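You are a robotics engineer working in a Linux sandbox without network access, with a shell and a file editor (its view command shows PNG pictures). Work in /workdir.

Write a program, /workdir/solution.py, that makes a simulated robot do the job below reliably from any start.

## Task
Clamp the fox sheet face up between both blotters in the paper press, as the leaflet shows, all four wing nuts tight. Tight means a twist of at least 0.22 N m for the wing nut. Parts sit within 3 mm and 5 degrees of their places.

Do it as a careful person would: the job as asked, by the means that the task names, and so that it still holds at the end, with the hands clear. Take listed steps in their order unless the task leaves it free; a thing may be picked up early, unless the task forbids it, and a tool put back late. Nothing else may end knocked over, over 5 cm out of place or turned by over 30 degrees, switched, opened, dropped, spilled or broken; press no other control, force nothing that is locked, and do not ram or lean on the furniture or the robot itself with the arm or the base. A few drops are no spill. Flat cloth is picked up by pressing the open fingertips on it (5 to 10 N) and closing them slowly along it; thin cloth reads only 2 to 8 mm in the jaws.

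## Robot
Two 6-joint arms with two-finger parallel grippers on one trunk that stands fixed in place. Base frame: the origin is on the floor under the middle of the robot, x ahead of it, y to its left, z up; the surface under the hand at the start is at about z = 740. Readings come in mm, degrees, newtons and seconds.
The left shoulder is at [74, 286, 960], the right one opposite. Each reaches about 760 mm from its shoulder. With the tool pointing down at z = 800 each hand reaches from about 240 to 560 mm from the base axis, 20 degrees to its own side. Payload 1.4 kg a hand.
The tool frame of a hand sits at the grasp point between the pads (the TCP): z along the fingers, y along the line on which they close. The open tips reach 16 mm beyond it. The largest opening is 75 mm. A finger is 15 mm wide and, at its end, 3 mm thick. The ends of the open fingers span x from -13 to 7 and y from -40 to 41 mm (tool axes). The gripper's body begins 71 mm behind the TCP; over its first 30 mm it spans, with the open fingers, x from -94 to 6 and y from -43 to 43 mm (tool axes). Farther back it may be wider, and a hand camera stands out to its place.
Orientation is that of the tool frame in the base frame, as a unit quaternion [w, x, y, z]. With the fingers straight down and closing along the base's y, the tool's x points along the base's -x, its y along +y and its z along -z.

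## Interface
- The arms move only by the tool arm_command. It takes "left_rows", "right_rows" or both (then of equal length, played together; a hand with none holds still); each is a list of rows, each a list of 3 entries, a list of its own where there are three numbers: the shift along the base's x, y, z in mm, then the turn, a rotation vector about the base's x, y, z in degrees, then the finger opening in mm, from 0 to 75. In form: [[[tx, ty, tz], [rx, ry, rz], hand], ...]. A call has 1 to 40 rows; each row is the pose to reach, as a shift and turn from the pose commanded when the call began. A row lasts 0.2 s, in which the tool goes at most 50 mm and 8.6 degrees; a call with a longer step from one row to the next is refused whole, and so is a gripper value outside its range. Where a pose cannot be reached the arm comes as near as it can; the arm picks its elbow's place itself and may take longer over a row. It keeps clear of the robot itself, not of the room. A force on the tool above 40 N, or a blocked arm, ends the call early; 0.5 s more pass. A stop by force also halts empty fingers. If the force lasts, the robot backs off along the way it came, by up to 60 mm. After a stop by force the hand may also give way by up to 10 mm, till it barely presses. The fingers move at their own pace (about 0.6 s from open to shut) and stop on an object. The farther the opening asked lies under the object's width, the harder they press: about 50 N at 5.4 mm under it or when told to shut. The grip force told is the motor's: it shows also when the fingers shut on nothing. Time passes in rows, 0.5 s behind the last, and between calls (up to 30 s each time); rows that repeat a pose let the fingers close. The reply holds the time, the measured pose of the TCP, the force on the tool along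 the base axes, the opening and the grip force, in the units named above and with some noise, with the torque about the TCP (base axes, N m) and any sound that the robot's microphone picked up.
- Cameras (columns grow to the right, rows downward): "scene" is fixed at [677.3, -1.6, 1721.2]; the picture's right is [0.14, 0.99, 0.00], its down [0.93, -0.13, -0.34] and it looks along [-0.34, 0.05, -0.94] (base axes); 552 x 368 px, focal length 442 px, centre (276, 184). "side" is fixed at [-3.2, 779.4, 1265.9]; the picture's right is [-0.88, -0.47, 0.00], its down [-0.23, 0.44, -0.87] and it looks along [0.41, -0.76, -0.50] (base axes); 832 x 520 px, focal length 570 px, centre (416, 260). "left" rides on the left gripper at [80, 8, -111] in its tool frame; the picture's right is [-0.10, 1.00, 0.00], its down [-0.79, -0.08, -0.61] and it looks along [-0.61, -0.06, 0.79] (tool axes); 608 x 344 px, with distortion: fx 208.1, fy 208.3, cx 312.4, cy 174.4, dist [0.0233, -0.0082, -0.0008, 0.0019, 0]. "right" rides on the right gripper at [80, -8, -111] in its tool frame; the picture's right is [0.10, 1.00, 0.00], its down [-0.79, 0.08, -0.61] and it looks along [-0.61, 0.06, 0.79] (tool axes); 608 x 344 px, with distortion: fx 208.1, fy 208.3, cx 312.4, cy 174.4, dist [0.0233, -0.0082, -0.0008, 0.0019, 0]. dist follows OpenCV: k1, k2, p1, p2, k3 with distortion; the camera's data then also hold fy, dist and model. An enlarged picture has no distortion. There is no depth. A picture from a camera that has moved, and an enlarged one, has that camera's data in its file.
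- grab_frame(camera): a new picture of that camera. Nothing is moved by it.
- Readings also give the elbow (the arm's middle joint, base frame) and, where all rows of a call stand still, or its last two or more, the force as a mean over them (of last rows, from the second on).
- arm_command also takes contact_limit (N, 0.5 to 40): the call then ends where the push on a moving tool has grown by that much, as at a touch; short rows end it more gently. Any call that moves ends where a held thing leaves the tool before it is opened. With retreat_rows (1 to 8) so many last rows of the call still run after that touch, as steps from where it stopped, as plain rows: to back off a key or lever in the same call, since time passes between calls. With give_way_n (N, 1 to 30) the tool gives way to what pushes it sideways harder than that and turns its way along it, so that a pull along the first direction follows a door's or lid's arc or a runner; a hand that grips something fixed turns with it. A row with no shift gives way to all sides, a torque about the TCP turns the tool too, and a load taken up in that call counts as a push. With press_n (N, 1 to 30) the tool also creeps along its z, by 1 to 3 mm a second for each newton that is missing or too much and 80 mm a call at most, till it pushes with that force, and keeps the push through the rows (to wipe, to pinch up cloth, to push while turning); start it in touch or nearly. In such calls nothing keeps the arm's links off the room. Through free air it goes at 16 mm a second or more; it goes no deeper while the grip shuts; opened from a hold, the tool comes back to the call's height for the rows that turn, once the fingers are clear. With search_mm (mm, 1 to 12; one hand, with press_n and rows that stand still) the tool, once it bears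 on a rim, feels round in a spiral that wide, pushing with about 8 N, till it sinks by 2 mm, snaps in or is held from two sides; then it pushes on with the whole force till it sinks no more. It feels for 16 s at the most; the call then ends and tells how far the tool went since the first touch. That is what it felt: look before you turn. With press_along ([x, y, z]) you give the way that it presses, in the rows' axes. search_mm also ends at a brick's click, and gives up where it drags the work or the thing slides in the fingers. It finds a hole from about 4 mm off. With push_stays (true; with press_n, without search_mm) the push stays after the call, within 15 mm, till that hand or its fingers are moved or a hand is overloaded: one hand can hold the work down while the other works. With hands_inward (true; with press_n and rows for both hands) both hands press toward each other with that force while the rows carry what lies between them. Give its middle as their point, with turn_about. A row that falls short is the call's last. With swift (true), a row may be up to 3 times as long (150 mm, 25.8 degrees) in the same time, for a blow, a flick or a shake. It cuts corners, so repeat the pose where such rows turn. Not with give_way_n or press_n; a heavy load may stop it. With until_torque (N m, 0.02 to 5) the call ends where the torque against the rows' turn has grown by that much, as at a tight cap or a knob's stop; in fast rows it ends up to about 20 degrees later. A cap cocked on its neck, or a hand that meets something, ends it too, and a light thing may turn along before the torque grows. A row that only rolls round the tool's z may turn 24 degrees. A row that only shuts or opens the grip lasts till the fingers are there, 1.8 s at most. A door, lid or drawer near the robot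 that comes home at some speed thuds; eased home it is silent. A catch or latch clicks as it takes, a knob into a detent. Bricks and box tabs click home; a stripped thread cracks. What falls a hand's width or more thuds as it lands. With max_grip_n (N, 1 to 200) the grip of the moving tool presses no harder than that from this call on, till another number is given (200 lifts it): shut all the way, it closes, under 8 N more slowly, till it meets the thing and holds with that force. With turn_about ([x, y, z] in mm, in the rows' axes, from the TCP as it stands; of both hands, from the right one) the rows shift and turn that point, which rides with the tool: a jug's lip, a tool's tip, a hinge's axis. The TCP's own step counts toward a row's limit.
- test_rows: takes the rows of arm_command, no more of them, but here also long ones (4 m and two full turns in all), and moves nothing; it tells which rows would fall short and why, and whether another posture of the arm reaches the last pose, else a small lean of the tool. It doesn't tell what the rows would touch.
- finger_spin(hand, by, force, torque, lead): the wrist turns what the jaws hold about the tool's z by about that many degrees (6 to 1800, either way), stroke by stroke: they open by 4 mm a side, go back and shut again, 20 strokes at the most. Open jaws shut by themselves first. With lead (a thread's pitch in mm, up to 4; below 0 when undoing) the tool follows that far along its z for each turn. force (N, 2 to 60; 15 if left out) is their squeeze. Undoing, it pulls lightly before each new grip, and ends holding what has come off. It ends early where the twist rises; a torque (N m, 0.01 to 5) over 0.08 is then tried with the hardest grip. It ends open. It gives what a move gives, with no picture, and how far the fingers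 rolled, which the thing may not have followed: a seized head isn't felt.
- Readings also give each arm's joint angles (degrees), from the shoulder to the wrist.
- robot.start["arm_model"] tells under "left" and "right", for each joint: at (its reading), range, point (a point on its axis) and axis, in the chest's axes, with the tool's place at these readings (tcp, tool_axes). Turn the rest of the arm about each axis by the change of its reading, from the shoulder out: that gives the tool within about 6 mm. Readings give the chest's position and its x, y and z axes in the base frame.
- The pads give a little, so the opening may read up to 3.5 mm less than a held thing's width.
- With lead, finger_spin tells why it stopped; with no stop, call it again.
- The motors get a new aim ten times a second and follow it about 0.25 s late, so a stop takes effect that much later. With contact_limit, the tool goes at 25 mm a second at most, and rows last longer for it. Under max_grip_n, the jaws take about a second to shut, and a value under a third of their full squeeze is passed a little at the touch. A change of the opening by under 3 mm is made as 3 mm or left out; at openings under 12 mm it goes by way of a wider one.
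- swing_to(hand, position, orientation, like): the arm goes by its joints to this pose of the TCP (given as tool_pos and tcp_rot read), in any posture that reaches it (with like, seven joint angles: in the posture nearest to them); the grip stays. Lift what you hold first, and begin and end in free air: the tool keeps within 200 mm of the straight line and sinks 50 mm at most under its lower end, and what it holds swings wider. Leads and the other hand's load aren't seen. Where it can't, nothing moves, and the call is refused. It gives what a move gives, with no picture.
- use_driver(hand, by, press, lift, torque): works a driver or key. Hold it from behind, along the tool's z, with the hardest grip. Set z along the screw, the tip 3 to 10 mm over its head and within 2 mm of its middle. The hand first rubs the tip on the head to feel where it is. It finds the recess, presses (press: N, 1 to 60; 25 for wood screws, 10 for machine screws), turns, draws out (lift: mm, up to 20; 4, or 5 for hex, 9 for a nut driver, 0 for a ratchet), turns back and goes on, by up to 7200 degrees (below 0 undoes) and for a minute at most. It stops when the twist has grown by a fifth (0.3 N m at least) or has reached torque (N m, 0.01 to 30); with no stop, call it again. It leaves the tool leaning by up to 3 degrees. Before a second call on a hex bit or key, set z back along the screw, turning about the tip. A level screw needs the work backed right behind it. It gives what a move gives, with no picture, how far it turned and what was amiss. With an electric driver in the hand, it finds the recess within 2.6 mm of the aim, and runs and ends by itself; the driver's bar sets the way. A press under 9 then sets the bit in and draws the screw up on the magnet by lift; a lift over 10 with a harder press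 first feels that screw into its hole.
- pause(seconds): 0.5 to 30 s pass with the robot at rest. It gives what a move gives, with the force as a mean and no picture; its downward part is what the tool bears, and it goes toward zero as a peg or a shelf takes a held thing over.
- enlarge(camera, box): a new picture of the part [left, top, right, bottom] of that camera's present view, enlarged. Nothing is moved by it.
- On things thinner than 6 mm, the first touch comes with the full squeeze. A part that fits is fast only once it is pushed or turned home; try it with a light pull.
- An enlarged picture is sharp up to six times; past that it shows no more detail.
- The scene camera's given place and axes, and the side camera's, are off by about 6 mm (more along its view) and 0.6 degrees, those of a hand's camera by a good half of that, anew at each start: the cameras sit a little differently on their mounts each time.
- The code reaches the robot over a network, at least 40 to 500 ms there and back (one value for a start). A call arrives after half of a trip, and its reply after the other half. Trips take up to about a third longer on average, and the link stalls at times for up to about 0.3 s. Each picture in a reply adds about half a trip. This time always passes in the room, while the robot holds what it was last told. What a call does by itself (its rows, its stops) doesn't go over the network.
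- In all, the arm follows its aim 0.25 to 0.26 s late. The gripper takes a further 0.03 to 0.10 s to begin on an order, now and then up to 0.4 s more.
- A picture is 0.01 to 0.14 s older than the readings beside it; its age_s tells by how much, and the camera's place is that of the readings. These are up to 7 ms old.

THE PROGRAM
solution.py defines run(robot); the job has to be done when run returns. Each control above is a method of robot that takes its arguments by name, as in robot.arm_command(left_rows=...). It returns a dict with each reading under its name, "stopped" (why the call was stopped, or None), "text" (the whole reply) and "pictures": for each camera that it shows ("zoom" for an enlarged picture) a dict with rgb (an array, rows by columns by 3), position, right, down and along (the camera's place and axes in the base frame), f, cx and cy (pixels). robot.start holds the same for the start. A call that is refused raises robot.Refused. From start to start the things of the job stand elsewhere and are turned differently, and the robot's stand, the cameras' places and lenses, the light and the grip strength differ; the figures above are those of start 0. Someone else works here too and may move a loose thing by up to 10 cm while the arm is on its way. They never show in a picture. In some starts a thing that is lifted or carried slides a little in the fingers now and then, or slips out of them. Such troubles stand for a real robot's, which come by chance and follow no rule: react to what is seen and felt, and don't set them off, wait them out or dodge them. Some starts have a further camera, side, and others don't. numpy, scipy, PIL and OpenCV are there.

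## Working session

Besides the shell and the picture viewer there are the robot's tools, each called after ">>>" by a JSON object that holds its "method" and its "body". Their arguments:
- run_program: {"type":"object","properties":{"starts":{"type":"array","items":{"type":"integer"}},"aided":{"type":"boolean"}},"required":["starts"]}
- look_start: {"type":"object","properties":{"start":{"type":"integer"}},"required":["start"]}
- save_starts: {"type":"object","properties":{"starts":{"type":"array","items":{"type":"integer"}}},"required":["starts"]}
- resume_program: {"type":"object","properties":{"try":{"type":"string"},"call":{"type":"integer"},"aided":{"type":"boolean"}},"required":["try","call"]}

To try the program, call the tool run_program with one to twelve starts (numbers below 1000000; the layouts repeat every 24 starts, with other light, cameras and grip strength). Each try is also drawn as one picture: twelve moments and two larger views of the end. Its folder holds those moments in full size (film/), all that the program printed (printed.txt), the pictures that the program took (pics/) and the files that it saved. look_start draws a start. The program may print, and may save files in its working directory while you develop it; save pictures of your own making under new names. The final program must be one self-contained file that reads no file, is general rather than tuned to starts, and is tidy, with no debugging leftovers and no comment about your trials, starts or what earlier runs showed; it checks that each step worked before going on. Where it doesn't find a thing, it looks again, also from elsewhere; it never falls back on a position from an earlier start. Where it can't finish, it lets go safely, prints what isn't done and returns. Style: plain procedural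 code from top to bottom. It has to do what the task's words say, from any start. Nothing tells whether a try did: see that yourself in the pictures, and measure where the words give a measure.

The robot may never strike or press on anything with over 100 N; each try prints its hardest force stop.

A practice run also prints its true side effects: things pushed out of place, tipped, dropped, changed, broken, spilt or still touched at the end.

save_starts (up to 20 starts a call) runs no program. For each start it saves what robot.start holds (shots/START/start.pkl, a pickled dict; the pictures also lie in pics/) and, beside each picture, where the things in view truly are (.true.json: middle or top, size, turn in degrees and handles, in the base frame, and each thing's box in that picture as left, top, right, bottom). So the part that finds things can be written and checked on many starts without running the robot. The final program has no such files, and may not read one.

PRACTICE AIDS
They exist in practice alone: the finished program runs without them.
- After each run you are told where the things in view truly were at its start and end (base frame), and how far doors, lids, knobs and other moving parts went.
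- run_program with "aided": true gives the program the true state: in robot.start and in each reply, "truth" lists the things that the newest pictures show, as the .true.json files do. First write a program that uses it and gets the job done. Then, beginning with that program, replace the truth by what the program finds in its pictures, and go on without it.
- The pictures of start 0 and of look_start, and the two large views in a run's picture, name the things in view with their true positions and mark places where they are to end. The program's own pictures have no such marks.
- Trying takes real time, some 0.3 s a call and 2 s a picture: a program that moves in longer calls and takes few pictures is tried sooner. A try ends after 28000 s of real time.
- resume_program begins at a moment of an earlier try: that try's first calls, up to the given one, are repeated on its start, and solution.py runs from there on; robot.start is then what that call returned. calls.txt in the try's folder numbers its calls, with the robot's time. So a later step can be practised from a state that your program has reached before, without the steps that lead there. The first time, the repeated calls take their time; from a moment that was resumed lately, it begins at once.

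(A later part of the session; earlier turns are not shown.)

```bash
cd /workdir; cat src/h_sheets.py src/i_plate.py
```

```text
# ---------------------------------------------------------------- sheets

SHEET_OPENING, SHEET_BITE, SLIDING_OPENING = 26, 28, 14
# Let go at this tilt, a sheet is neither drawn along by the finger nor pushed away by it.
NEUTRAL_TILT = 36
# How far the command lies below a sheet that is slid; the lowest one drags the most.
SLIDING_DEPTH = (10, 7, 7)


def stack_height(count):
    return sum(2 * sheet.kind.half[2] for sheet in job.sheets[:count])


def sheet_places(index):
    """The poses that the sheet may have on the base; a blotter may lie either way up."""
    kind = job.sheets[index].kind
    return [job.base @ flat(0, 0, stack_height(index) + kind.half[2], yaw) @ pose(rot(Y, flip), 0 * Z)
            for yaw in (0, 180) for flip in ((0,) if kind is FOX else (0, 180))]


def propped(place, kind, tilt):
    """The sheet with its far edge at its place and its held edge raised."""
    return turned(place, apply(place, -kind.half[1] * Y), unit(np.cross(place[:3, 1], Z)), tilt)


def sheet_grip(kind, side, lean):
    """The tool in the sheet's axes, holding the middle of its top edge."""
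    R = np.c_[side * X, side * Z, -Y] @ rot(Y, -lean)
    return pose(R, (kind.half[1] - SHEET_BITE) * Y - R @ (16 * Z))


def easing_down(place, kind, hold, tilt):
    """The opening, and the tool poses, in which the lower finger lets the sheet's edge sink and leaves it."""
    R = (propped(place, kind, tilt) @ inv(hold))[:3, :3]
    width, back, up_finger = 2 * kind.half[1], place[:3, 1], propped(place, kind, tilt)[:3, 1]
    last = np.degrees((15 + 12 * up_finger[2]) / width)
    opening = min(74, 2 * width * np.sin(np.radians(tilt - last - 2)))
    first = tilt - np.degrees(np.arcsin(opening / 2 / width))
    tip = [0, -np.sign(R[2, 1]) * opening / 2, 16]
    bite = kind.half[1] - apply(inv(hold), 16 * Z)[1]
    edges = [(apply(propped(place, kind, a), kind.half[1] * Y), depth)
             for a, depth in zip(np.linspace(first, last, 4), np.linspace(bite - 6, 12, 4))]
    poses = [pose(R, edge - depth * up_finger - R @ tip) for edge, depth in edges[1:]]
    return opening, poses + [shifted(poses[-1], 22 * back), shifted(poses[-1], 22 * back + 30 * Z)]


def plan_laying(arm, index, grip):
    """The rating, the place and the tilt for each way to lay a sheet that is held so."""
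    kind, options = job.sheets[index].kind, []
    skip = [name_of(other) for other in job.sheets[:index + 1]]
    for place in sheet_places(index):
        for tilt in sorted(range(28, 70, 4), key=lambda tilt: abs(tilt - NEUTRAL_TILT)):
            held = propped(place, kind, tilt) @ grip
            opening, poses = easing_down(place, kind, inv(grip), tilt)
            room = room_along(arm, [held, shifted(held, 30 * Z)] + poses)
            if (room > 2 and posture_ok(arm, held, 4, 8, skip)
                    and all(posture_ok(arm, T, opening, 8, skip + ["base"]) for T in poses[2:])):
                options.append((min(room, 8) - abs(tilt - NEUTRAL_TILT), place, tilt))
                break
    return options


def plan_sheet(index):
    """The arm and the grip that lay this sheet best, with room to spare."""
    sheet, options = job.sheets[index], []
    skip = [name_of(other) for other in job.sheets[:index + 1]]
    for arm, side, lean in itertools.product(job.arms, (1, -1), (-12, 0, 12, 24, 36)):
        grip = sheet_grip(sheet.kind, side, lean)
        room = room_along(arm, [sheet.T @ grip, shifted(sheet.T @ grip, 50 * Z)])
        if room > 2 and posture_ok(arm, sheet.T @ grip, SHEET_OPENING, 6, skip):
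            options += [(rating + min(room - 8, 0) - abs(lean) / 4 - 2 * arm.side, arm, grip)
                        for rating, _, _ in plan_laying(arm, index, grip)]
    if not options:
        raise Trouble("no hand can bring the sheet to the press")
    return max(options, key=lambda o: o[0])[1:]


def take_sheet(arm, sheet, grip):
    above = shifted(sheet.T @ grip, 50 * Z)
    beside = shifted(above, 55 * sheet.T[:3, 2])
    travel(arm, beside if posture_ok(arm, beside, SHEET_OPENING, 10) else above, SHEET_OPENING)
    view = hand_view(arm, apply(sheet.T, sheet.kind.body[0]), 15)
    view.screens.append(apply(sheet.T, block((56, 18), 0, 12) - (sheet.kind.half[1] - 9) * Y))
    guesses = [shifted(sheet.T, aside * sheet.T[:3, 2]) for aside in (0, 5, -5, 10, -10)]
    T, found = best_fit(view, sheet.kind, guesses, 5, [6, 6, 2, 1, 0.7, 3])
    show("sheet", view, between(sheet.T, T), found)  # DEV
    if found < 0.4:
        raise Trouble("a sheet is not where it was seen")
    sheet.T = T
    checked(glide(arm, shifted(T @ grip, 50 * Z), shifted(T @ grip, 38 * Z)))
    settle(arm, shifted(T @ grip, 38 * Z), 2.5)
    checked(glide(arm, T @ grip, speed=10))
    settle(arm, T @ grip, 1.2)
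    take_hold(arm, sheet, 2 * sheet.kind.half[2])
    checked(rise(arm, 50, 12))


def see_held_sheet(arm):
    """Measures how the sheet lies in the hand; along its line of sight the camera tells little."""
    sheet, expected = arm.held, tool_pose(arm) @ arm.hold
    view = scene_view(apply(expected, sheet.kind.body[0]), 25)
    guesses = [expected @ flat(0, slid, 0) for slid in (0, -8, -16)]
    T, found = best_fit(view, sheet.kind, guesses, 6, [5, 5, 0.02, 1, 1, 3])
    show("held", view, between(expected, T), found)  # DEV
    if found < 0.45:
        raise Trouble("the sheet is not in the hand as it was")
    sight = unit(T[:3, 3] - view.T[:3, 3])
    off_plane = (T[:3, 3] - expected[:3, 3]) @ expected[:3, 2]
    carry(arm, inv(tool_pose(arm)) @ shifted(T, -0.7 * sight * off_plane / (sight @ expected[:3, 2])))


def check_base(arm):
    """Makes sure with the fixed camera that the base, as far as it shows, still stands where it did."""
    view = scene_view(apply(job.base, corners(PRESS)), 15)
    view.screens += [apply(tool_pose(arm) @ arm.hold, piece) for piece in arm.held.kind.body]
    rim = make_kind(BASE.body, woody, any_edge, 8, BASE.marks)
    T, found = fit(view, job.base, rim, [3, 3, 0.02, 0.02, 0.02, 1], [8, 5, 3])
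    show("base", view, between(job.base, T), found)  # DEV
    if found < 0.25 or np.linalg.norm(between(job.base, T)) > 3.5:
        raise Trouble("the base is not where it was")


def lay_sheet(arm, index):
    """Holds the sheet's far edge just over its line, lets the near edge down and draws the finger out."""
    sheet, options = arm.held, plan_laying(arm, index, inv(arm.hold))
    if not options:
        raise Trouble("the hand cannot lay the sheet as it holds it")
    _, place, tilt = max(options, key=lambda o: o[0])
    log("PLAN", arm.name, tilt, inv(arm.hold)[:3, 2])  # DEV
    wanted = propped(place, sheet.kind, tilt)
    travel(arm, shifted(wanted, 30 * Z) @ inv(arm.hold))
    see_held_sheet(arm)
    check_base(arm)
    T = shifted(wanted, 11 * Z) @ inv(arm.hold)
    checked(glide(arm, T, speed=10))
    settle(arm, T, 1.2, 3)
    see_held_sheet(arm)
    checked(glide(arm, shifted(wanted, 2.5 * Z) @ inv(arm.hold), speed=4))
    log("touch", between(wanted, tool_pose(arm) @ arm.hold), arm.force)  # DEV
    opening, poses = easing_down(place, sheet.kind, arm.hold, tilt)
    let_go(arm, opening, "laid")
    sheet.T = place
    checked(glide(arm, *poses, speed=10))
    park(arm)


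def sheet_offset(index, reach):
    """How far a laid sheet is from its place, in the base's axes: shift in x and y, and turn.

    The upper blotter shows a clear edge only where it juts over the lower one, elsewhere a faint shade.
    """
    sheet = job.sheets[index]
    level = job.base @ flat(0, 0, stack_height(index + 1) - sheet.kind.half[2])
    view = scene_view(apply(level, corners(sheet.kind.half)), 35)
    P, D = along_sides(corners(sheet.kind.half), 30)
    normals = np.cross(D, Z)
    levers = np.c_[normals[:, :2], np.radians(np.cross(P, normals)[:, 2])]
    shown = in_sight(view, apply(level, P)) & uncovered(view.T[:3, 3], apply(level, P), view.screens, 4)

    def seen(rule):
        expected, span = level @ flat(*sheet.offset[:2], 0, sheet.offset[2]), reach * pixels_per_mm(view, level)
        spots, _, strength = find_edges(view, expected, P, D, rule, span)
        job.last_fit = view, spots, strength * shown, strength * shown  # DEV
        jut = ((apply(inv(level), back_project(view, spots, level[2, 3])) - P) * normals).sum(1)
        return jut, strength * shown / max(shown.sum(), 40)

    clear_jut, clear = seen(blue_outside if sheet.kind is FOX else blue_inside)
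    faint_jut, faint = seen(shaded_outside) if index == 2 else (0, 0 * clear)
    beneath = levers @ job.sheets[0].offset if index == 2 else -99
    best = sheet.offset
    for step, count in ((1, reach), (0.15, 8)):
        shifts = np.arange(-count, count + 1) * step
        trials = best + np.array(list(itertools.product(shifts, shifts, np.arange(-8, 9) * step * 0.6)))
        juts = trials @ levers.T
        score = (np.exp(-((np.maximum(juts, beneath) - clear_jut) / (0.6 + step)) ** 2 / 2) @ clear
                 + (np.exp(-((juts - faint_jut) / (0.6 + step)) ** 2 / 2) * (juts < beneath - 1)) @ faint / 2)
        best = trials[np.argmax(score - 0.002 * np.linalg.norm(trials - sheet.offset, axis=1))]
    show("laid", view, index, best, score.max(), shown.sum())  # DEV
    if score.max() < 0.3:
        raise Trouble("a sheet is not on the base")
    sheet.offset, sheet.T = best, level @ flat(*best[:2], 0, best[2])
    return best


def sliding_pose(sheet, shift):
    """The arm and the tool pose that put the fingertips on a laid sheet and hide little of its outline."""
    options, skip = [], [name_of(other) for other in job.sheets if other.state == "laid"]
    outline = apply(sheet.T, along_sides(corners(sheet.kind.half), 8)[0])
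    spots = apply(sheet.T, corners((30, 18), sheet.kind.half[2]))
    for arm, lean, yaw in itertools.product(job.arms, (0, 8, 16, 24), range(0, 360, 20)):
        spot = min(spots, key=lambda spot: np.linalg.norm(spot - arm.root))
        R = rot(np.cross(unit((spot - arm.root) * [1, 1, 0]), Z), lean) @ pointing_down(yaw)
        T = tips_round(spot, R, spot[2])
        q, room = joints_for(arm, T)
        room = min(room, joints_for(arm, shifted(T, shift + 20 * unit(shift)))[1])
        if room > 4 and room_for(arm, T, SLIDING_OPENING, skip, lift=25) > 0:
            shown = uncovered(job.scene_pose[:3, 3], outline, arm_bodies(arm, q), 4).reshape(2, 2, -1)
            options.append((min(room, 15) - lean / 3 - 20 * abs(R[2, 1]) + 2 * shown.sum((0, 2)).min()
                            - np.linalg.norm(spot - arm.root) / 20, arm, T))
    if not options:
        raise Trouble("no hand can reach a sheet that is out of place")
    return max(options, key=lambda o: o[0])[1:]


def slide_sheet(index):
    """Presses the fingertips on a laid sheet and draws it toward its place under the fixed camera.

    The soft arm first takes up a lead of some centimetres, which is given back before it lifts off.
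    """
    sheet = job.sheets[index]
    way = -unit(sheet.offset[:2])
    ahead, left = job.base[:3, :2] @ way, -sheet.offset[:2] @ way
    arm, T = sliding_pose(sheet, left * ahead)
    log("slide with", arm.name, T[:3, 2], T[:3, 0], sheet.offset)  # DEV
    travel(arm, shifted(T, 18 * Z), SLIDING_OPENING)
    bear_down(arm, T, 2)
    pressed = shifted(tool_pose(arm), -SLIDING_DEPTH[index] * Z)
    checked(glide(arm, pressed, shifted(pressed, ahead), speed=4))
    trace = []  # DEV
    for _ in range(30):
        before, left = left, -sheet_offset(index, 6)[:2] @ way
        trace.append(round(float(left), 1))  # DEV
        if left < 0.5:
            break
        push(arm, np.clip(0.7 * left, 1 if before - left > 0.3 else 2, 5) * ahead, 1.5)
    log("slid", trace, sheet.offset)  # DEV
    checked(send(arm, [shifted(forward(arm, arm.q), -4 * Z)]))
    checked(rise(arm, 25, 8))
    park(arm)


def true_up(index):
    """Measures a laid sheet and slides it to its place where that is needed."""
    for tolerance in (1.5, 1.5, 1.8, 2, 2.2):
        if np.hypot(*sheet_offset(index, 24)[:2]) < tolerance:
            return
        slide_sheet(index)
        rel("blotter", "fox sheet")  # DEV
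    if np.hypot(*sheet_offset(index, 10)[:2]) > 3:
        raise Trouble("a sheet could not be brought to its place")


def stack_sheets():
    for index, sheet in enumerate(job.sheets):
        if sheet.state == "racked":
            arm, grip = plan_sheet(index)
            take_sheet(arm, sheet, grip)
        if sheet.state == "held":
            lay_sheet(holder_of(sheet), index)
            rel("blotter", "fox sheet"); snapshot("laid%d" % index)  # DEV
        if index == job.stacked:
            true_up(index)
            if index == 1:
                sheet_offset(0, 10)
            job.stacked += 1
    rel("blotter", "fox sheet"); snapshot("sheets")  # DEV


# ---------------------------------------------------------------- plate

HANDLE_OPENING, PLATE_WEIGHT = 50, 3.6


def plate_place():
    return job.base @ flat(0, 0, stack_height(3))


def handle_grips():
    """Tool poses in the plate's axes that hold the handle over the middle, each with its lean."""
    grips = []
    for yaw, lean in itertools.product((0, 180), range(-20, 51, 5)):
        R = pointing_down(yaw, lean)
        T = pose(R, 27 * Z - R @ [-2, 0, 5])
        grips.append((shifted(T, max(0, PLATE_THICK + 4 - apply(T, TIP_CORNERS)[:, 2].min()) * Z), lean))
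    return grips


def plan_plate():
    """The arm and the grip with which the plate can be both taken and laid."""
    options = []
    for arm, (grip, lean), yaw in itertools.product(job.arms, handle_grips(), (0, 180)):
        place = plate_place() @ flat(0, 0, 0, yaw)
        ends = [job.plate.T @ grip, place @ grip]
        room = room_along(arm, ends + [shifted(T, 75 * Z) for T in ends])
        if room > 1 and all(posture_ok(arm, T, HANDLE_OPENING, 1, ["handle", "plate"]) for T in ends):
            options.append((min(room, 18) - abs(lean) / 4, arm, grip))
    if not options:
        raise Trouble("no hand can bring the plate to the press")
    log("plate room", max(o[0] for o in options))  # DEV
    return max(options, key=lambda o: o[0])[1:]


def take_handle(arm, grip):
    travel(arm, shifted(job.plate.T @ grip, 45 * Z), HANDLE_OPENING)
    view = hand_view(arm, apply(job.plate.T, corners(PRESS)), 30)
    seen, found = locate_plate(view, job.plate.T, 20)
    show("plate", view, between(job.plate.T, seen), found)  # DEV
    if found < 0.45:
        raise Trouble("the plate is not where it was seen")
    job.plate.T = seen
    settle(arm, shifted(seen @ grip, 45 * Z), 3)
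    checked(glide(arm, seen @ grip, speed=10))
    settle(arm, seen @ grip, 1.5)
    take_hold(arm, job.plate, 2 * HANDLE[1])


def see_plate_in_hand(arm):
    """Measures with the hand's camera how the plate hangs in the fingers."""
    expected = tool_pose(arm) @ arm.hold
    view = hand_view(arm, apply(expected, corners(PRESS)), 20)
    guesses = [turned(expected, tool_pose(arm)[:3, 3], expected[:3, 1], a) for a in (0, 3, -3, 7, -7)]
    T, found = best_fit(view, PLATE, guesses, 4, [3, 3, 3, 3, 3, 1])
    show("inhand", view, between(expected, T), found)  # DEV
    if found < 0.45:
        raise Trouble("the plate is not in the hand as it was")
    carry(arm, inv(tool_pose(arm)) @ T)


def see_held_plate(arm, reach):
    """Measures with the fixed camera where the plate hangs over the base."""
    expected = tool_pose(arm) @ arm.hold
    view = scene_view(apply(expected, corners(PRESS)), 25)
    T, found = best_fit(view, PLATE, nudged(expected), reach, [10, 10, 0.02, 0.02, 0.02, 3], 0.88)
    show("plate", view, between(expected, T), found)  # DEV
    if found < 0.45:
        raise Trouble("the plate is not in the hand as it was")
    carry(arm, inv(tool_pose(arm)) @ T)


def wiggle(arm, radius, twist, sink, rows=16):
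    """Circles the commanded pose outward and back to the middle, turning to and fro and sinking."""
    commands = []
    for i in range(1, rows + 1):
        size, phase = np.sin(np.pi * i / rows), i * np.pi / 3
        shift = [size * radius * np.cos(phase), size * radius * np.sin(phase), -sink * min(1, 2 * i / rows)]
        commands.append(twisted(arm.command, np.r_[shift, 0, 0, size * twist * np.sin(0.63 * phase)]))
    return checked(send(arm, commands))


def height_over(arm, place):
    return (tool_pose(arm) @ arm.hold)[2, 3] - place[2, 3]


def lower_plate(arm, place):
    """Brings the plate's holes over the studs and lets it down on them; tells whether it went on."""
    tips = STUD_HEIGHT - stack_height(3)
    above = shifted(place, (tips + 6) * Z)
    for _ in range(4):
        settle(arm, above @ inv(arm.hold), 0.8, 4)
        see_held_plate(arm, 5)
        off = between(tool_pose(arm) @ arm.hold, above)
        log("hover", off, arm.sag)  # DEV
        if np.hypot(*off[:2]) < 1 and abs(off[5]) < 0.5:
            break
    checked(glide(arm, shifted(place, (tips - 6) * Z) @ inv(arm.hold), speed=3))
    for radius in (3, 6, 10):
        log("lower", height_over(arm, place) - tips, arm.force)  # DEV
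        if height_over(arm, place) < tips - 8:
            break
        wiggle(arm, radius, radius / 4, 5)
    log("lower", height_over(arm, place) - tips, arm.force)  # DEV
    if height_over(arm, place) > tips - 8:
        rel("press plate"); log("est", between(place, tool_pose(arm) @ arm.hold))  # DEV
        checked(rise(arm, 15, 5))
        return False
    arm.burden = 0 * Z
    push(arm, -(height_over(arm, place) + 12) * Z, 3)
    for _ in range(4):
        before = height_over(arm, place)
        wiggle(arm, 2, 0.5, 5, 8)
        log("seat", height_over(arm, place), arm.force)  # DEV
        if before - height_over(arm, place) < 0.7 and before < 4:
            return True
    arm.burden = -PLATE_WEIGHT * Z
    checked(rise(arm, tips + 10, 5))
    return False


def take_plate():
    arm, grip = plan_plate()
    log("PLAN", arm.name, grip[:3, 2])  # DEV
    take_handle(arm, grip)
    arm.burden = -PLATE_WEIGHT * Z
    lifted = shifted(tool_pose(arm), 70 * Z)
    checked(glide(arm, lifted, speed=10))
    settle(arm, lifted, 4)
    see_plate_in_hand(arm)


def put_plate_back(arm):
    """Sets the held plate down where it was taken."""
    T = levelled(job.plate.T, job.plate.T[2, 3]) @ inv(arm.hold)
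    if between(T, tool_pose(arm))[2] > 10:
        travel(arm, shifted(T, 50 * Z), speed=30)
    checked(glide(arm, T, speed=6))
    arm.burden, arm.sag = 0 * Z, np.zeros(6)
    bear_down(arm, T, 2)
    let_go(arm, HANDLE_OPENING)


def lay_plate():
    if job.closed:
        return
    take_plate()
    arm = holder_of(job.plate)
    place = max((plate_place() @ flat(0, 0, 0, yaw) for yaw in (0, 180)),
                key=lambda place: room_along(arm, [shifted(place, z * Z) @ inv(arm.hold) for z in (0, 60)]))
    travel(arm, shifted(place, 60 * Z) @ inv(arm.hold), speed=30)
    see_held_plate(arm, 12)
    checked(glide(arm, shifted(place, 40 * Z) @ inv(arm.hold), speed=8))
    if not any(lower_plate(arm, place) for _ in range(3)):
        raise Trouble("the plate does not go on the studs")
    arm.sag = np.zeros(6)
    checked(send(arm, [forward(arm, arm.q)]))
    let_go(arm, HANDLE_OPENING, "laid")
    job.plate.T, job.closed = place, True
    checked(rise(arm, 45))
    park(arm)
    rel("blotter", "press plate"); snapshot("plate")  # DEV
```

```bash
cd /workdir; cat src/j_small.py src/k_nuts.py
```

```text
# ---------------------------------------------------------------- washers and nuts in the hand

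# With this lean the wrist stands over the fingertips, so the arm hardly moves as they turn.
SPIN_LEAN = 11


def lies_flat(part):
    return tilt_of(part.T) < 14


def underside(kind):
    return kind.middle[2] - kind.half[2]


def grip_size(part):
    """The part's width where it is gripped, and the opening with which the fingers come."""
    if part.kind is WASHER:
        return 22, 36
    return (16, 30) if lies_flat(part) else (39.5, 54)


def grip_pose(part, turn, lean):
    """The tool round a washer, the hub of a standing nut or the wing tips of a lying one."""
    T = part.T
    if lies_flat(part):
        bottom = apply(T, underside(part.kind) * Z)
        return tips_round(bottom + 4 * Z, pointing_down(heading(T[:3, 0]) + turn, lean), bottom[2])
    if part.kind is WASHER:
        return tips_round(apply(T, 3 * Z), pointing_down(heading(T[:3, 2]) + turn, lean), max(BOARD_Z, T[2, 3] - 9))
    return tips_round(apply(T, 12 * Z), pointing_down(heading(T[:3, 0]) + 90 + turn, lean), T[2, 3] - 8)


def best_grip(arm, part, lean, original=None):
    """The room to spare and the turn of the best grip with this lean; a part may be a stand-in for its original."""
    turns = range(0, 360, 20) if part.kind is WASHER and lies_flat(part) else (0, 180)
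    return max((min(15, room_for(arm, grip_pose(part, turn, lean), grip_size(part)[1], [name_of(original or part)]))
                - abs(joints_for(arm, grip_pose(part, turn, lean))[0][5]) / 200, turn) for turn in turns)


def pick_small(arm, part, turn, lean):
    width, opening = grip_size(part)
    spread = resting_poses(part.kind, *part.T[:2, 3])[1]
    travel(arm, shifted(grip_pose(part, turn, lean), 42 * Z), opening)
    look_at(arm, part, spread)
    above = shifted(grip_pose(part, turn, lean), (np.ptp(apply(part.T, np.vstack(part.kind.body))[:, 2]) + 4) * Z)
    checked(glide(arm, above))
    settle(arm, above, 1.2)
    look_at(arm, part, spread, 6)
    T = grip_pose(part, turn, lean)
    bear_down(arm, T)
    log("down", between(T, tool_pose(arm)), arm.force)  # DEV
    if tool_pose(arm)[2, 3] > T[2, 3] + 4:
        raise Trouble("the fingers did not get down beside the part")
    take_hold(arm, part, width)
    carry(arm, inv(T) @ part.T)
    checked(send(arm, [forward(arm, arm.q)]))
    checked(rise(arm, 35))


def in_tool_axes(arm, view):
    back = inv(tool_pose(arm))
    return SimpleNamespace(**{**vars(view), "T": back @ view.T, "screens": [apply(back, body) for body in view.screens]})


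def see_hold(arm, view):
    """Measures how the small part lies in the hand; that it has sunk or tipped is believed only where it is plain."""
    view, kind = in_tool_axes(arm, view), arm.held.kind
    hold, found = best_fit(view, kind, [shifted(arm.hold, x * X) for x in (0, 2, -2, -5)], 2.5, [4, 0.3, 0.02, 0.05, 0.05, 3], 0.75)
    sunk, sunk_fit = best_fit(view, kind, [hold, shifted(hold, [-2, 0, 3])], 2.5, [4, 0.3, 2, 0.05, 0.05, 3], max(0.7, found))
    tipped, tipped_fit = best_fit(view, kind, [sunk], 2.5, [4, 0.3, 2, 0.05, 8, 3])
    show("hold", view, hold[:3, 3], found, sunk[:3, 3], sunk_fit, between(arm.hold, tipped)[4], tipped_fit)  # DEV
    if abs(sunk[2, 3] - hold[2, 3]) > 2 and sunk_fit > found + 0.03:
        hold, found = sunk, sunk_fit
    if abs(between(hold, tipped)[4]) > 3 and tipped_fit > found + 0.1:
        hold, found = tipped, tipped_fit
    if found < 0.4:
        raise Trouble("the part is no longer in the hand as it was")
    carry(arm, hold)


# ---------------------------------------------------------------- putting parts on the studs

def new_seats():
    """For each stud, in crosswise order: the parts on it, and how far its nut has come."""
    return [SimpleNamespace(index=i, washer=None, nut=None, down=False, tight=False) for i in (0, 2, 1, 3)]


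def stud_tip(seat, base=None):
    return apply(job.base if base is None else base, STUDS[seat.index] + STUD_HEIGHT * Z)


def bare_length(seat):
    return STUD_HEIGHT - stack_height(3) - PLATE_THICK - (8 if seat.washer else 0)


def bare_stud(seat):
    """The stud as far as it shows, in axes at its tip."""
    length = bare_length(seat)
    marks = [circle(-length * Z, 11, 40) + (dark_inside,)] if seat.washer else []
    return make_kind([np.vstack([cylinder(4, -length, -1), circle(0 * Z, 3, 32)[0]])], steely, any_edge, 0.8, marks)


def on_stud(seat, yaw, lean, base=None):
    """The tool pose in which the hand holds a part that is all the way down on the stud."""
    bottom = stud_tip(seat, base) - bare_length(seat) * Z
    return tips_round(bottom + 4 * Z, pointing_down(yaw, lean), bottom[2])


def names_at(seat):
    return ["stud%d" % seat.index] + [name_of(part) for part in (seat.washer, seat.nut) if part]


def best_approach(arm, seat, lean):
    """The room to spare and the yaw with which a washer is best put on this stud."""
    outward = heading(stud_tip(seat) - arm.root)
    return max((min(15, room_for(arm, on_stud(seat, outward + turn, lean), 36, names_at(seat), lift=60))
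                - abs(turn) / 200, outward + turn) for turn in range(-100, 101, 20))


def find_stud(view, seat, tip, reach):
    T, found = locate(view, bare_stud(seat), [flat(*tip)], reach, [reach, reach, 0.4, 0.01, 0.01, 0.01])
    show("stud", view, T[:3, 3] - tip, found)  # DEV
    if found < 0.4:
        raise Trouble("a stud is not where it was seen")
    return T[:3, 3]


def see_stud(arm, seat, tip, reach):
    """Measures in one picture the part in the hand and the stud below it; returns the stud's tip."""
    body = np.vstack(arm.held.kind.body)
    view = hand_view(arm, np.vstack([apply(tool_pose(arm) @ arm.hold, body), tip, tip - 20 * Z]), reach + 6)
    see_hold(arm, view)
    view.screens += [apply(tool_pose(arm) @ arm.hold, piece) for piece in arm.held.kind.body]
    return find_stud(view, seat, tip, reach)


def holding_over(arm, tip, yaw, gap):
    """The tool pose that holds the part level and its underside gap mm over the tip."""
    R = inv(arm.hold)[:3, :3]
    T = flat(*tip + (gap - underside(arm.held.kind)) * Z, yaw - heading(-R[:, 0]))
    return T @ inv(arm.hold)


def gap_over(arm, tip):
    return apply(tool_pose(arm) @ arm.hold, underside(arm.held.kind) * Z) - tip


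def landing(arm, tip):
    """How far from the tip the held part comes down when the arm dips."""
    gap = gap_over(arm, tip)
    return (gap + (gap[2] + 0.5) * dip_way(arm))[:2]


def line_up(arm, seat, tip, yaw, aside):
    """Aims the held part, from just above, at the stud, guided by the hand's camera; returns the stud's tip."""
    hover = shifted(holding_over(arm, tip, yaw, 0), -7 * dip_way(arm))
    checked(glide(arm, hover, speed=10))
    for _ in range(4):
        if not 3 < gap_over(arm, tip)[2] < 11 or np.hypot(*landing(arm, tip)) > 4:
            settle(arm, shifted(holding_over(arm, tip, yaw, 0), -7 * dip_way(arm)), 3, 3)
        trim(arm, lambda: landing(arm, tip) - aside)
        tip = see_stud(arm, seat, tip, 3)
        log("lined", landing(arm, tip), gap_over(arm, tip)[2])  # DEV
        if np.hypot(*landing(arm, tip) - aside) < 0.7:
            break
    return tip


def touch_downs(arm, seat, yaw):
    """Lets the held part down on the stud, again and again with a slightly other aim; yields the stud's tip."""
    travel(arm, holding_over(arm, stud_tip(seat), yaw, 28))
    tip = see_stud(arm, seat, stud_tip(seat), 18)
    for ahead, across in ((0, 0), (0, 0), (1.3, 0), (-1.3, 0), (0, 1.3), (0, -1.3)):
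        tip = line_up(arm, seat, tip, yaw, (rot(Z, yaw) @ [ahead, across, 0])[:2])
        dip(arm, gap_over(arm, tip)[2] + 10)
        log("touch", gap_over(arm, tip), arm.force)  # DEV
        yield tip
        checked(rise(arm, 10 - gap_over(arm, tip)[2], 5))
    raise Trouble("a washer or a nut does not go on its stud")


def washer_place(seat, tip):
    return flat(*tip - (bare_length(seat) - 4) * Z)


def washer_is_on(view, seat, tip):
    """Whether the view shows a washer lying round this stud, which had none."""
    place = washer_place(seat, tip)
    view.screens.append(apply(flat(*tip), cylinder(4.5, 4 - bare_length(seat), 0)))
    T, found = best_fit(view, WASHER, [place], 3, [2, 2, 0.05, 0.05, 0.05, 0.05])
    show("seated", view, between(place, T), found)  # DEV
    return found > 0.45 and np.linalg.norm(between(place, T)[:2]) < 4


def fit_washer(arm, seat, yaw):
    for tip in touch_downs(arm, seat, yaw):
        if gap_over(arm, tip)[2] > -4:
            push(arm, -4 * Z)
        if gap_over(arm, tip)[2] < -4:
            break
    checked(glide(arm, holding_over(arm, tip, yaw, 2 - bare_length(seat)), speed=5))
    washer = arm.held
    let_go(arm, 36)
    checked(rise(arm, 35))
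    if not washer_is_on(hand_view(arm, washer_place(seat, tip)[:3, 3], 28), seat, tip):
        raise Trouble("a washer did not stay on its stud")
    washer.T, washer.state, seat.washer = washer_place(seat, stud_tip(seat)), "on", washer


# ---------------------------------------------------------------- wing nuts

PITCH, NUT_OPENING = 1.25, 56
# The nuts are first left this far over their washers, so that none of them tips the plate.
SLACK = 0.9
TIGHT_TORQUE = 0.36


def middle_yaw(arm, point):
    """The yaw of the hand over the point at which the wrist can turn equally far both ways."""
    outward = heading(point - arm.root)
    return outward - joints_for(arm, round_hub(point, outward))[0][5]


def spin_room(arm, seat, base=None):
    """The room to spare that the arm has for half-turn strokes at this stud."""
    outward, room = heading(stud_tip(seat, base) - arm.root), 99
    for turn in (0, 90, -90, 45, -45):
        T = on_stud(seat, outward + turn, SPIN_LEAN, base)
        room = min(room, joints_for(arm, shifted(T, 40 * Z))[1], joints_for(arm, T)[1])
        if room < 0 or room_for(arm, T, NUT_OPENING, ["stud", "part", "base", "plate", "handle"], lift=40) < 0:
            return -1
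    return room


def spinners(seat):
    """The arms that can turn a nut on this stud, the one with the most room first."""
    rated = [(spin_room(arm, seat), arm) for arm in job.arms]
    return [arm for room, arm in sorted(rated, key=lambda r: -r[0]) if room > 0]


def round_hub(bottom, yaw):
    """The tool pose with the fingers round the hub of a nut whose underside is at this point."""
    return tips_round(bottom + 6 * Z, pointing_down(yaw, SPIN_LEAN), bottom[2] + 3)


def swing(arm, T, axis, degrees, speed=25, **options):
    """Takes the tool from T round the upright line through the point axis."""
    poses = [turned(T, axis, Z, a) for a in np.linspace(0, degrees, int(abs(degrees) / 12) + 2)[1:]]
    return glide(arm, *poses, speed=speed, **options)


def see_nut(arm, seat, foot, gap, yaws):
    """Measures a nut on its stud: the middle of the washer's top, the gap between them and the wings' heading."""
    view = hand_view(arm, [foot - 8 * Z, foot + 30 * Z], 28)
    nut, found = locate(view, NUT, [flat(*foot + gap * Z, yaw) for yaw in yaws], 12, [10, 10, 0.02, 0.02, 0.02, 8])
    own = SimpleNamespace(**{**vars(view), "screens": view.screens + [apply(nut, piece) for piece in NUT.body]})
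    under = flat(*nut[:2, 3], foot[2] - 4)
    away = unit((foot - view.T[:3, 3]) * [1, 1, 0])
    rim = make_kind(WASHER.body, darkness, dark_inside, 1)
    washer, washer_fit = best_fit(own, rim, [shifted(under, d * away) for d in (0, 3, -3, 6, -6)], 3,
                                  [5, 5, 0.02, 0.02, 0.02, 0.02], 0.7)
    show("washer", own, washer[:3, 3] - foot, washer_fit)  # DEV
    foot, sight = apply(washer, 4 * Z), nut[:3, 3] - view.T[:3, 3]
    gap = nut[2, 3] - foot[2] + sight[2] * ((foot - nut[:3, 3]) @ away) / (sight @ away)
    nut, found = best_fit(view, NUT, [pose(nut[:3, :3], foot + gap * Z)], 1.5, [0.1, 0.1, 3, 0.02, 0.02, 5])
    show("nut", view, nut[2, 3] - foot[2], heading(nut[:3, 0]), found)  # DEV
    if found < 0.2 or washer_fit < 0.35 or not -3 < nut[2, 3] - foot[2] < 11:
        raise Trouble("a nut does not stand on its stud as it should")
    gap = max(0, nut[2, 3] - foot[2])
    seat.nut.T = flat(*stud_tip(seat) + (gap - bare_length(seat)) * Z, heading(nut[:3, 0]))
    return foot, gap, heading(nut[:3, 0])


def check_studs():
    """Looks with the fixed camera whether a washer or a nut has stayed on a stud or has left it."""
    for seat in job.seats:
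        tip = stud_tip(seat)
        view = scene_view(tip, 40)
        rings = np.array([circle(tip + 10 * Z, radius, 48)[0] for radius in (11, 13, 15, 17)])
        brass = brassy(sample(view.image, project(view, rings))).reshape(8, -1).mean(0).max()
        show("census", view, seat.index, brass)  # DEV
        if not seat.washer and washer_is_on(view, seat, tip):
            seat.washer = new_part(WASHER, washer_place(seat, tip), "on")
            job.washers.append(seat.washer)
        elif seat.washer and not seat.nut and brass > 0.25:
            seat.nut = new_part(NUT, flat(*tip - 3 * Z), "on")
            job.nuts.append(seat.nut)
        elif seat.nut and not seat.down and brass < 0.1:
            seat.nut.state, seat.nut = "loose", None


def start_nut(arm, seat):
    """Sets the held nut on the stud, gives it half a turn and tries with a light pull that the thread has taken."""
    yaw = middle_yaw(arm, stud_tip(seat)) + 90
    for tip in touch_downs(arm, seat, yaw):
        checked(swing(arm, holding_over(arm, tip, yaw, -9), tip, -180, 18))
        checked(glide(arm, holding_over(arm, tip, yaw - 180, 7), speed=4))
        log("pull", gap_over(arm, tip), arm.force)  # DEV
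        if gap_over(arm, tip)[2] < 2.5 and arm.force[2] < -2.5:
            break
        checked(glide(arm, holding_over(arm, tip, yaw - 180, 12), speed=4))
        checked(swing(arm, holding_over(arm, tip, yaw - 180, 12), tip, 180))
    checked(send(arm, [forward(arm, arm.q)]))
    seat.nut = arm.held
    let_go(arm, NUT_OPENING, "on")


def wings_at(arm, foot, wings):
    """The yaw that lines the fingers up with the wings, and how far the wrist can turn on from there."""
    middle = middle_yaw(arm, foot)
    ahead = 18 + wrap(wings - middle - 18, 180)
    return middle + ahead, ahead + 108


def come_to_nut(arm, seat):
    """Brings the open fingers to a nut on its stud and measures it."""
    foot = stud_tip(seat) - bare_length(seat) * Z
    gap, wings = seat.nut.T[2, 3] - foot[2], heading(seat.nut.T[:3, 0])
    if np.linalg.norm(tool_pose(arm)[:3, 3] - foot) > 45:
        travel(arm, shifted(round_hub(foot + gap * Z, wings_at(arm, foot, wings)[0]), 26 * Z), NUT_OPENING)
    return see_nut(arm, seat, foot, gap, wings + np.arange(0, 180, 15))


def shut_round(arm, T, width):
    """Shuts the fingers at T on a hub or a stud; goes higher where they meet the washer and lower where they miss."""
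    opening = arm.opening
    for _ in range(4):
        settle(arm, T, 1.5, 3)
        gap = fingers(arm, 0)
        log("hub", between(T, tool_pose(arm))[:3], gap)  # DEV
        if width - 4 < gap < width + 2:
            return T
        fingers(arm, opening)
        T = shifted(T, (tool_pose(arm)[2, 3] - T[2, 3] + (3 if gap > width else -3)) * Z)
        checked(glide(arm, T, speed=5))
    raise Trouble("the fingers did not close on a nut or a stud as they should")


def take_hub(arm, bottom, yaw):
    """Turns the open fingers round the stud to the yaw and shuts them on the nut's hub."""
    T, here, outward = round_hub(bottom, yaw), tool_pose(arm), heading(bottom - arm.root)
    start = outward + wrap(heading(-here[:3, 0]) - outward)
    height = (here[2, 3] - T[2, 3]) * (here[2, 3] - T[2, 3] > 8)
    if abs(yaw - start) > 3:
        checked(swing(arm, shifted(round_hub(bottom, start), height * Z), bottom, yaw - start))
    if height:
        checked(glide(arm, T, speed=10))
    return shut_round(arm, T, 16)


def turn_nut(arm, bottom, wings, degrees, torque, speed):
    """Turns a nut in strokes by the degrees or up to the torque; tells whether the torque stopped it."""
    while degrees > 20:
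        yaw, travel_left = wings_at(arm, bottom, wings)
        stroke = min(degrees, 180, travel_left)
        reply = swing(arm, take_hub(arm, bottom, yaw), bottom, -stroke, speed, until_torque=torque)
        log("stroke", stroke, wrap(yaw - heading(-tool_pose(arm)[:3, 0]) - 90) + 90, arm.torque[2], arm.gap, reply["stopped"])  # DEV
        fingers(arm, NUT_OPENING)
        regain(arm)
        if reply["stopped"]:
            return True
        bottom, wings, degrees = bottom - stroke * PITCH / 360 * Z, yaw - stroke + 1, degrees - stroke
    return False


def run_down(arm, seat):
    """Turns a started nut down until it is close over its washer."""
    for _ in range(5):
        foot, gap, wings = come_to_nut(arm, seat)
        degrees = (gap - SLACK) / PITCH * 360
        seat.down = degrees < 90
        if seat.down:
            break
        turn_nut(arm, foot + gap * Z, wings, min(degrees, 1260), 0.2, 25)
    checked(rise(arm, 35))
    if not seat.down:
        raise Trouble("a nut does not run down")


def tighten(arm, seat):
    """Turns a nut by half a turn at the most; tells whether it got tight and how far it went."""
    foot, gap, wings = come_to_nut(arm, seat)
    tight = turn_nut(arm, foot + gap * Z, wings, 180, TIGHT_TORQUE, 7.5)
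    went = (wings - see_nut(arm, seat, foot, gap, wings + np.arange(0, 180, 15))[2] + 10) % 180 - 10
    log("TIGHTEN", seat.index, gap, tight, went)  # DEV
    checked(rise(arm, 35))
    return tight, went
```

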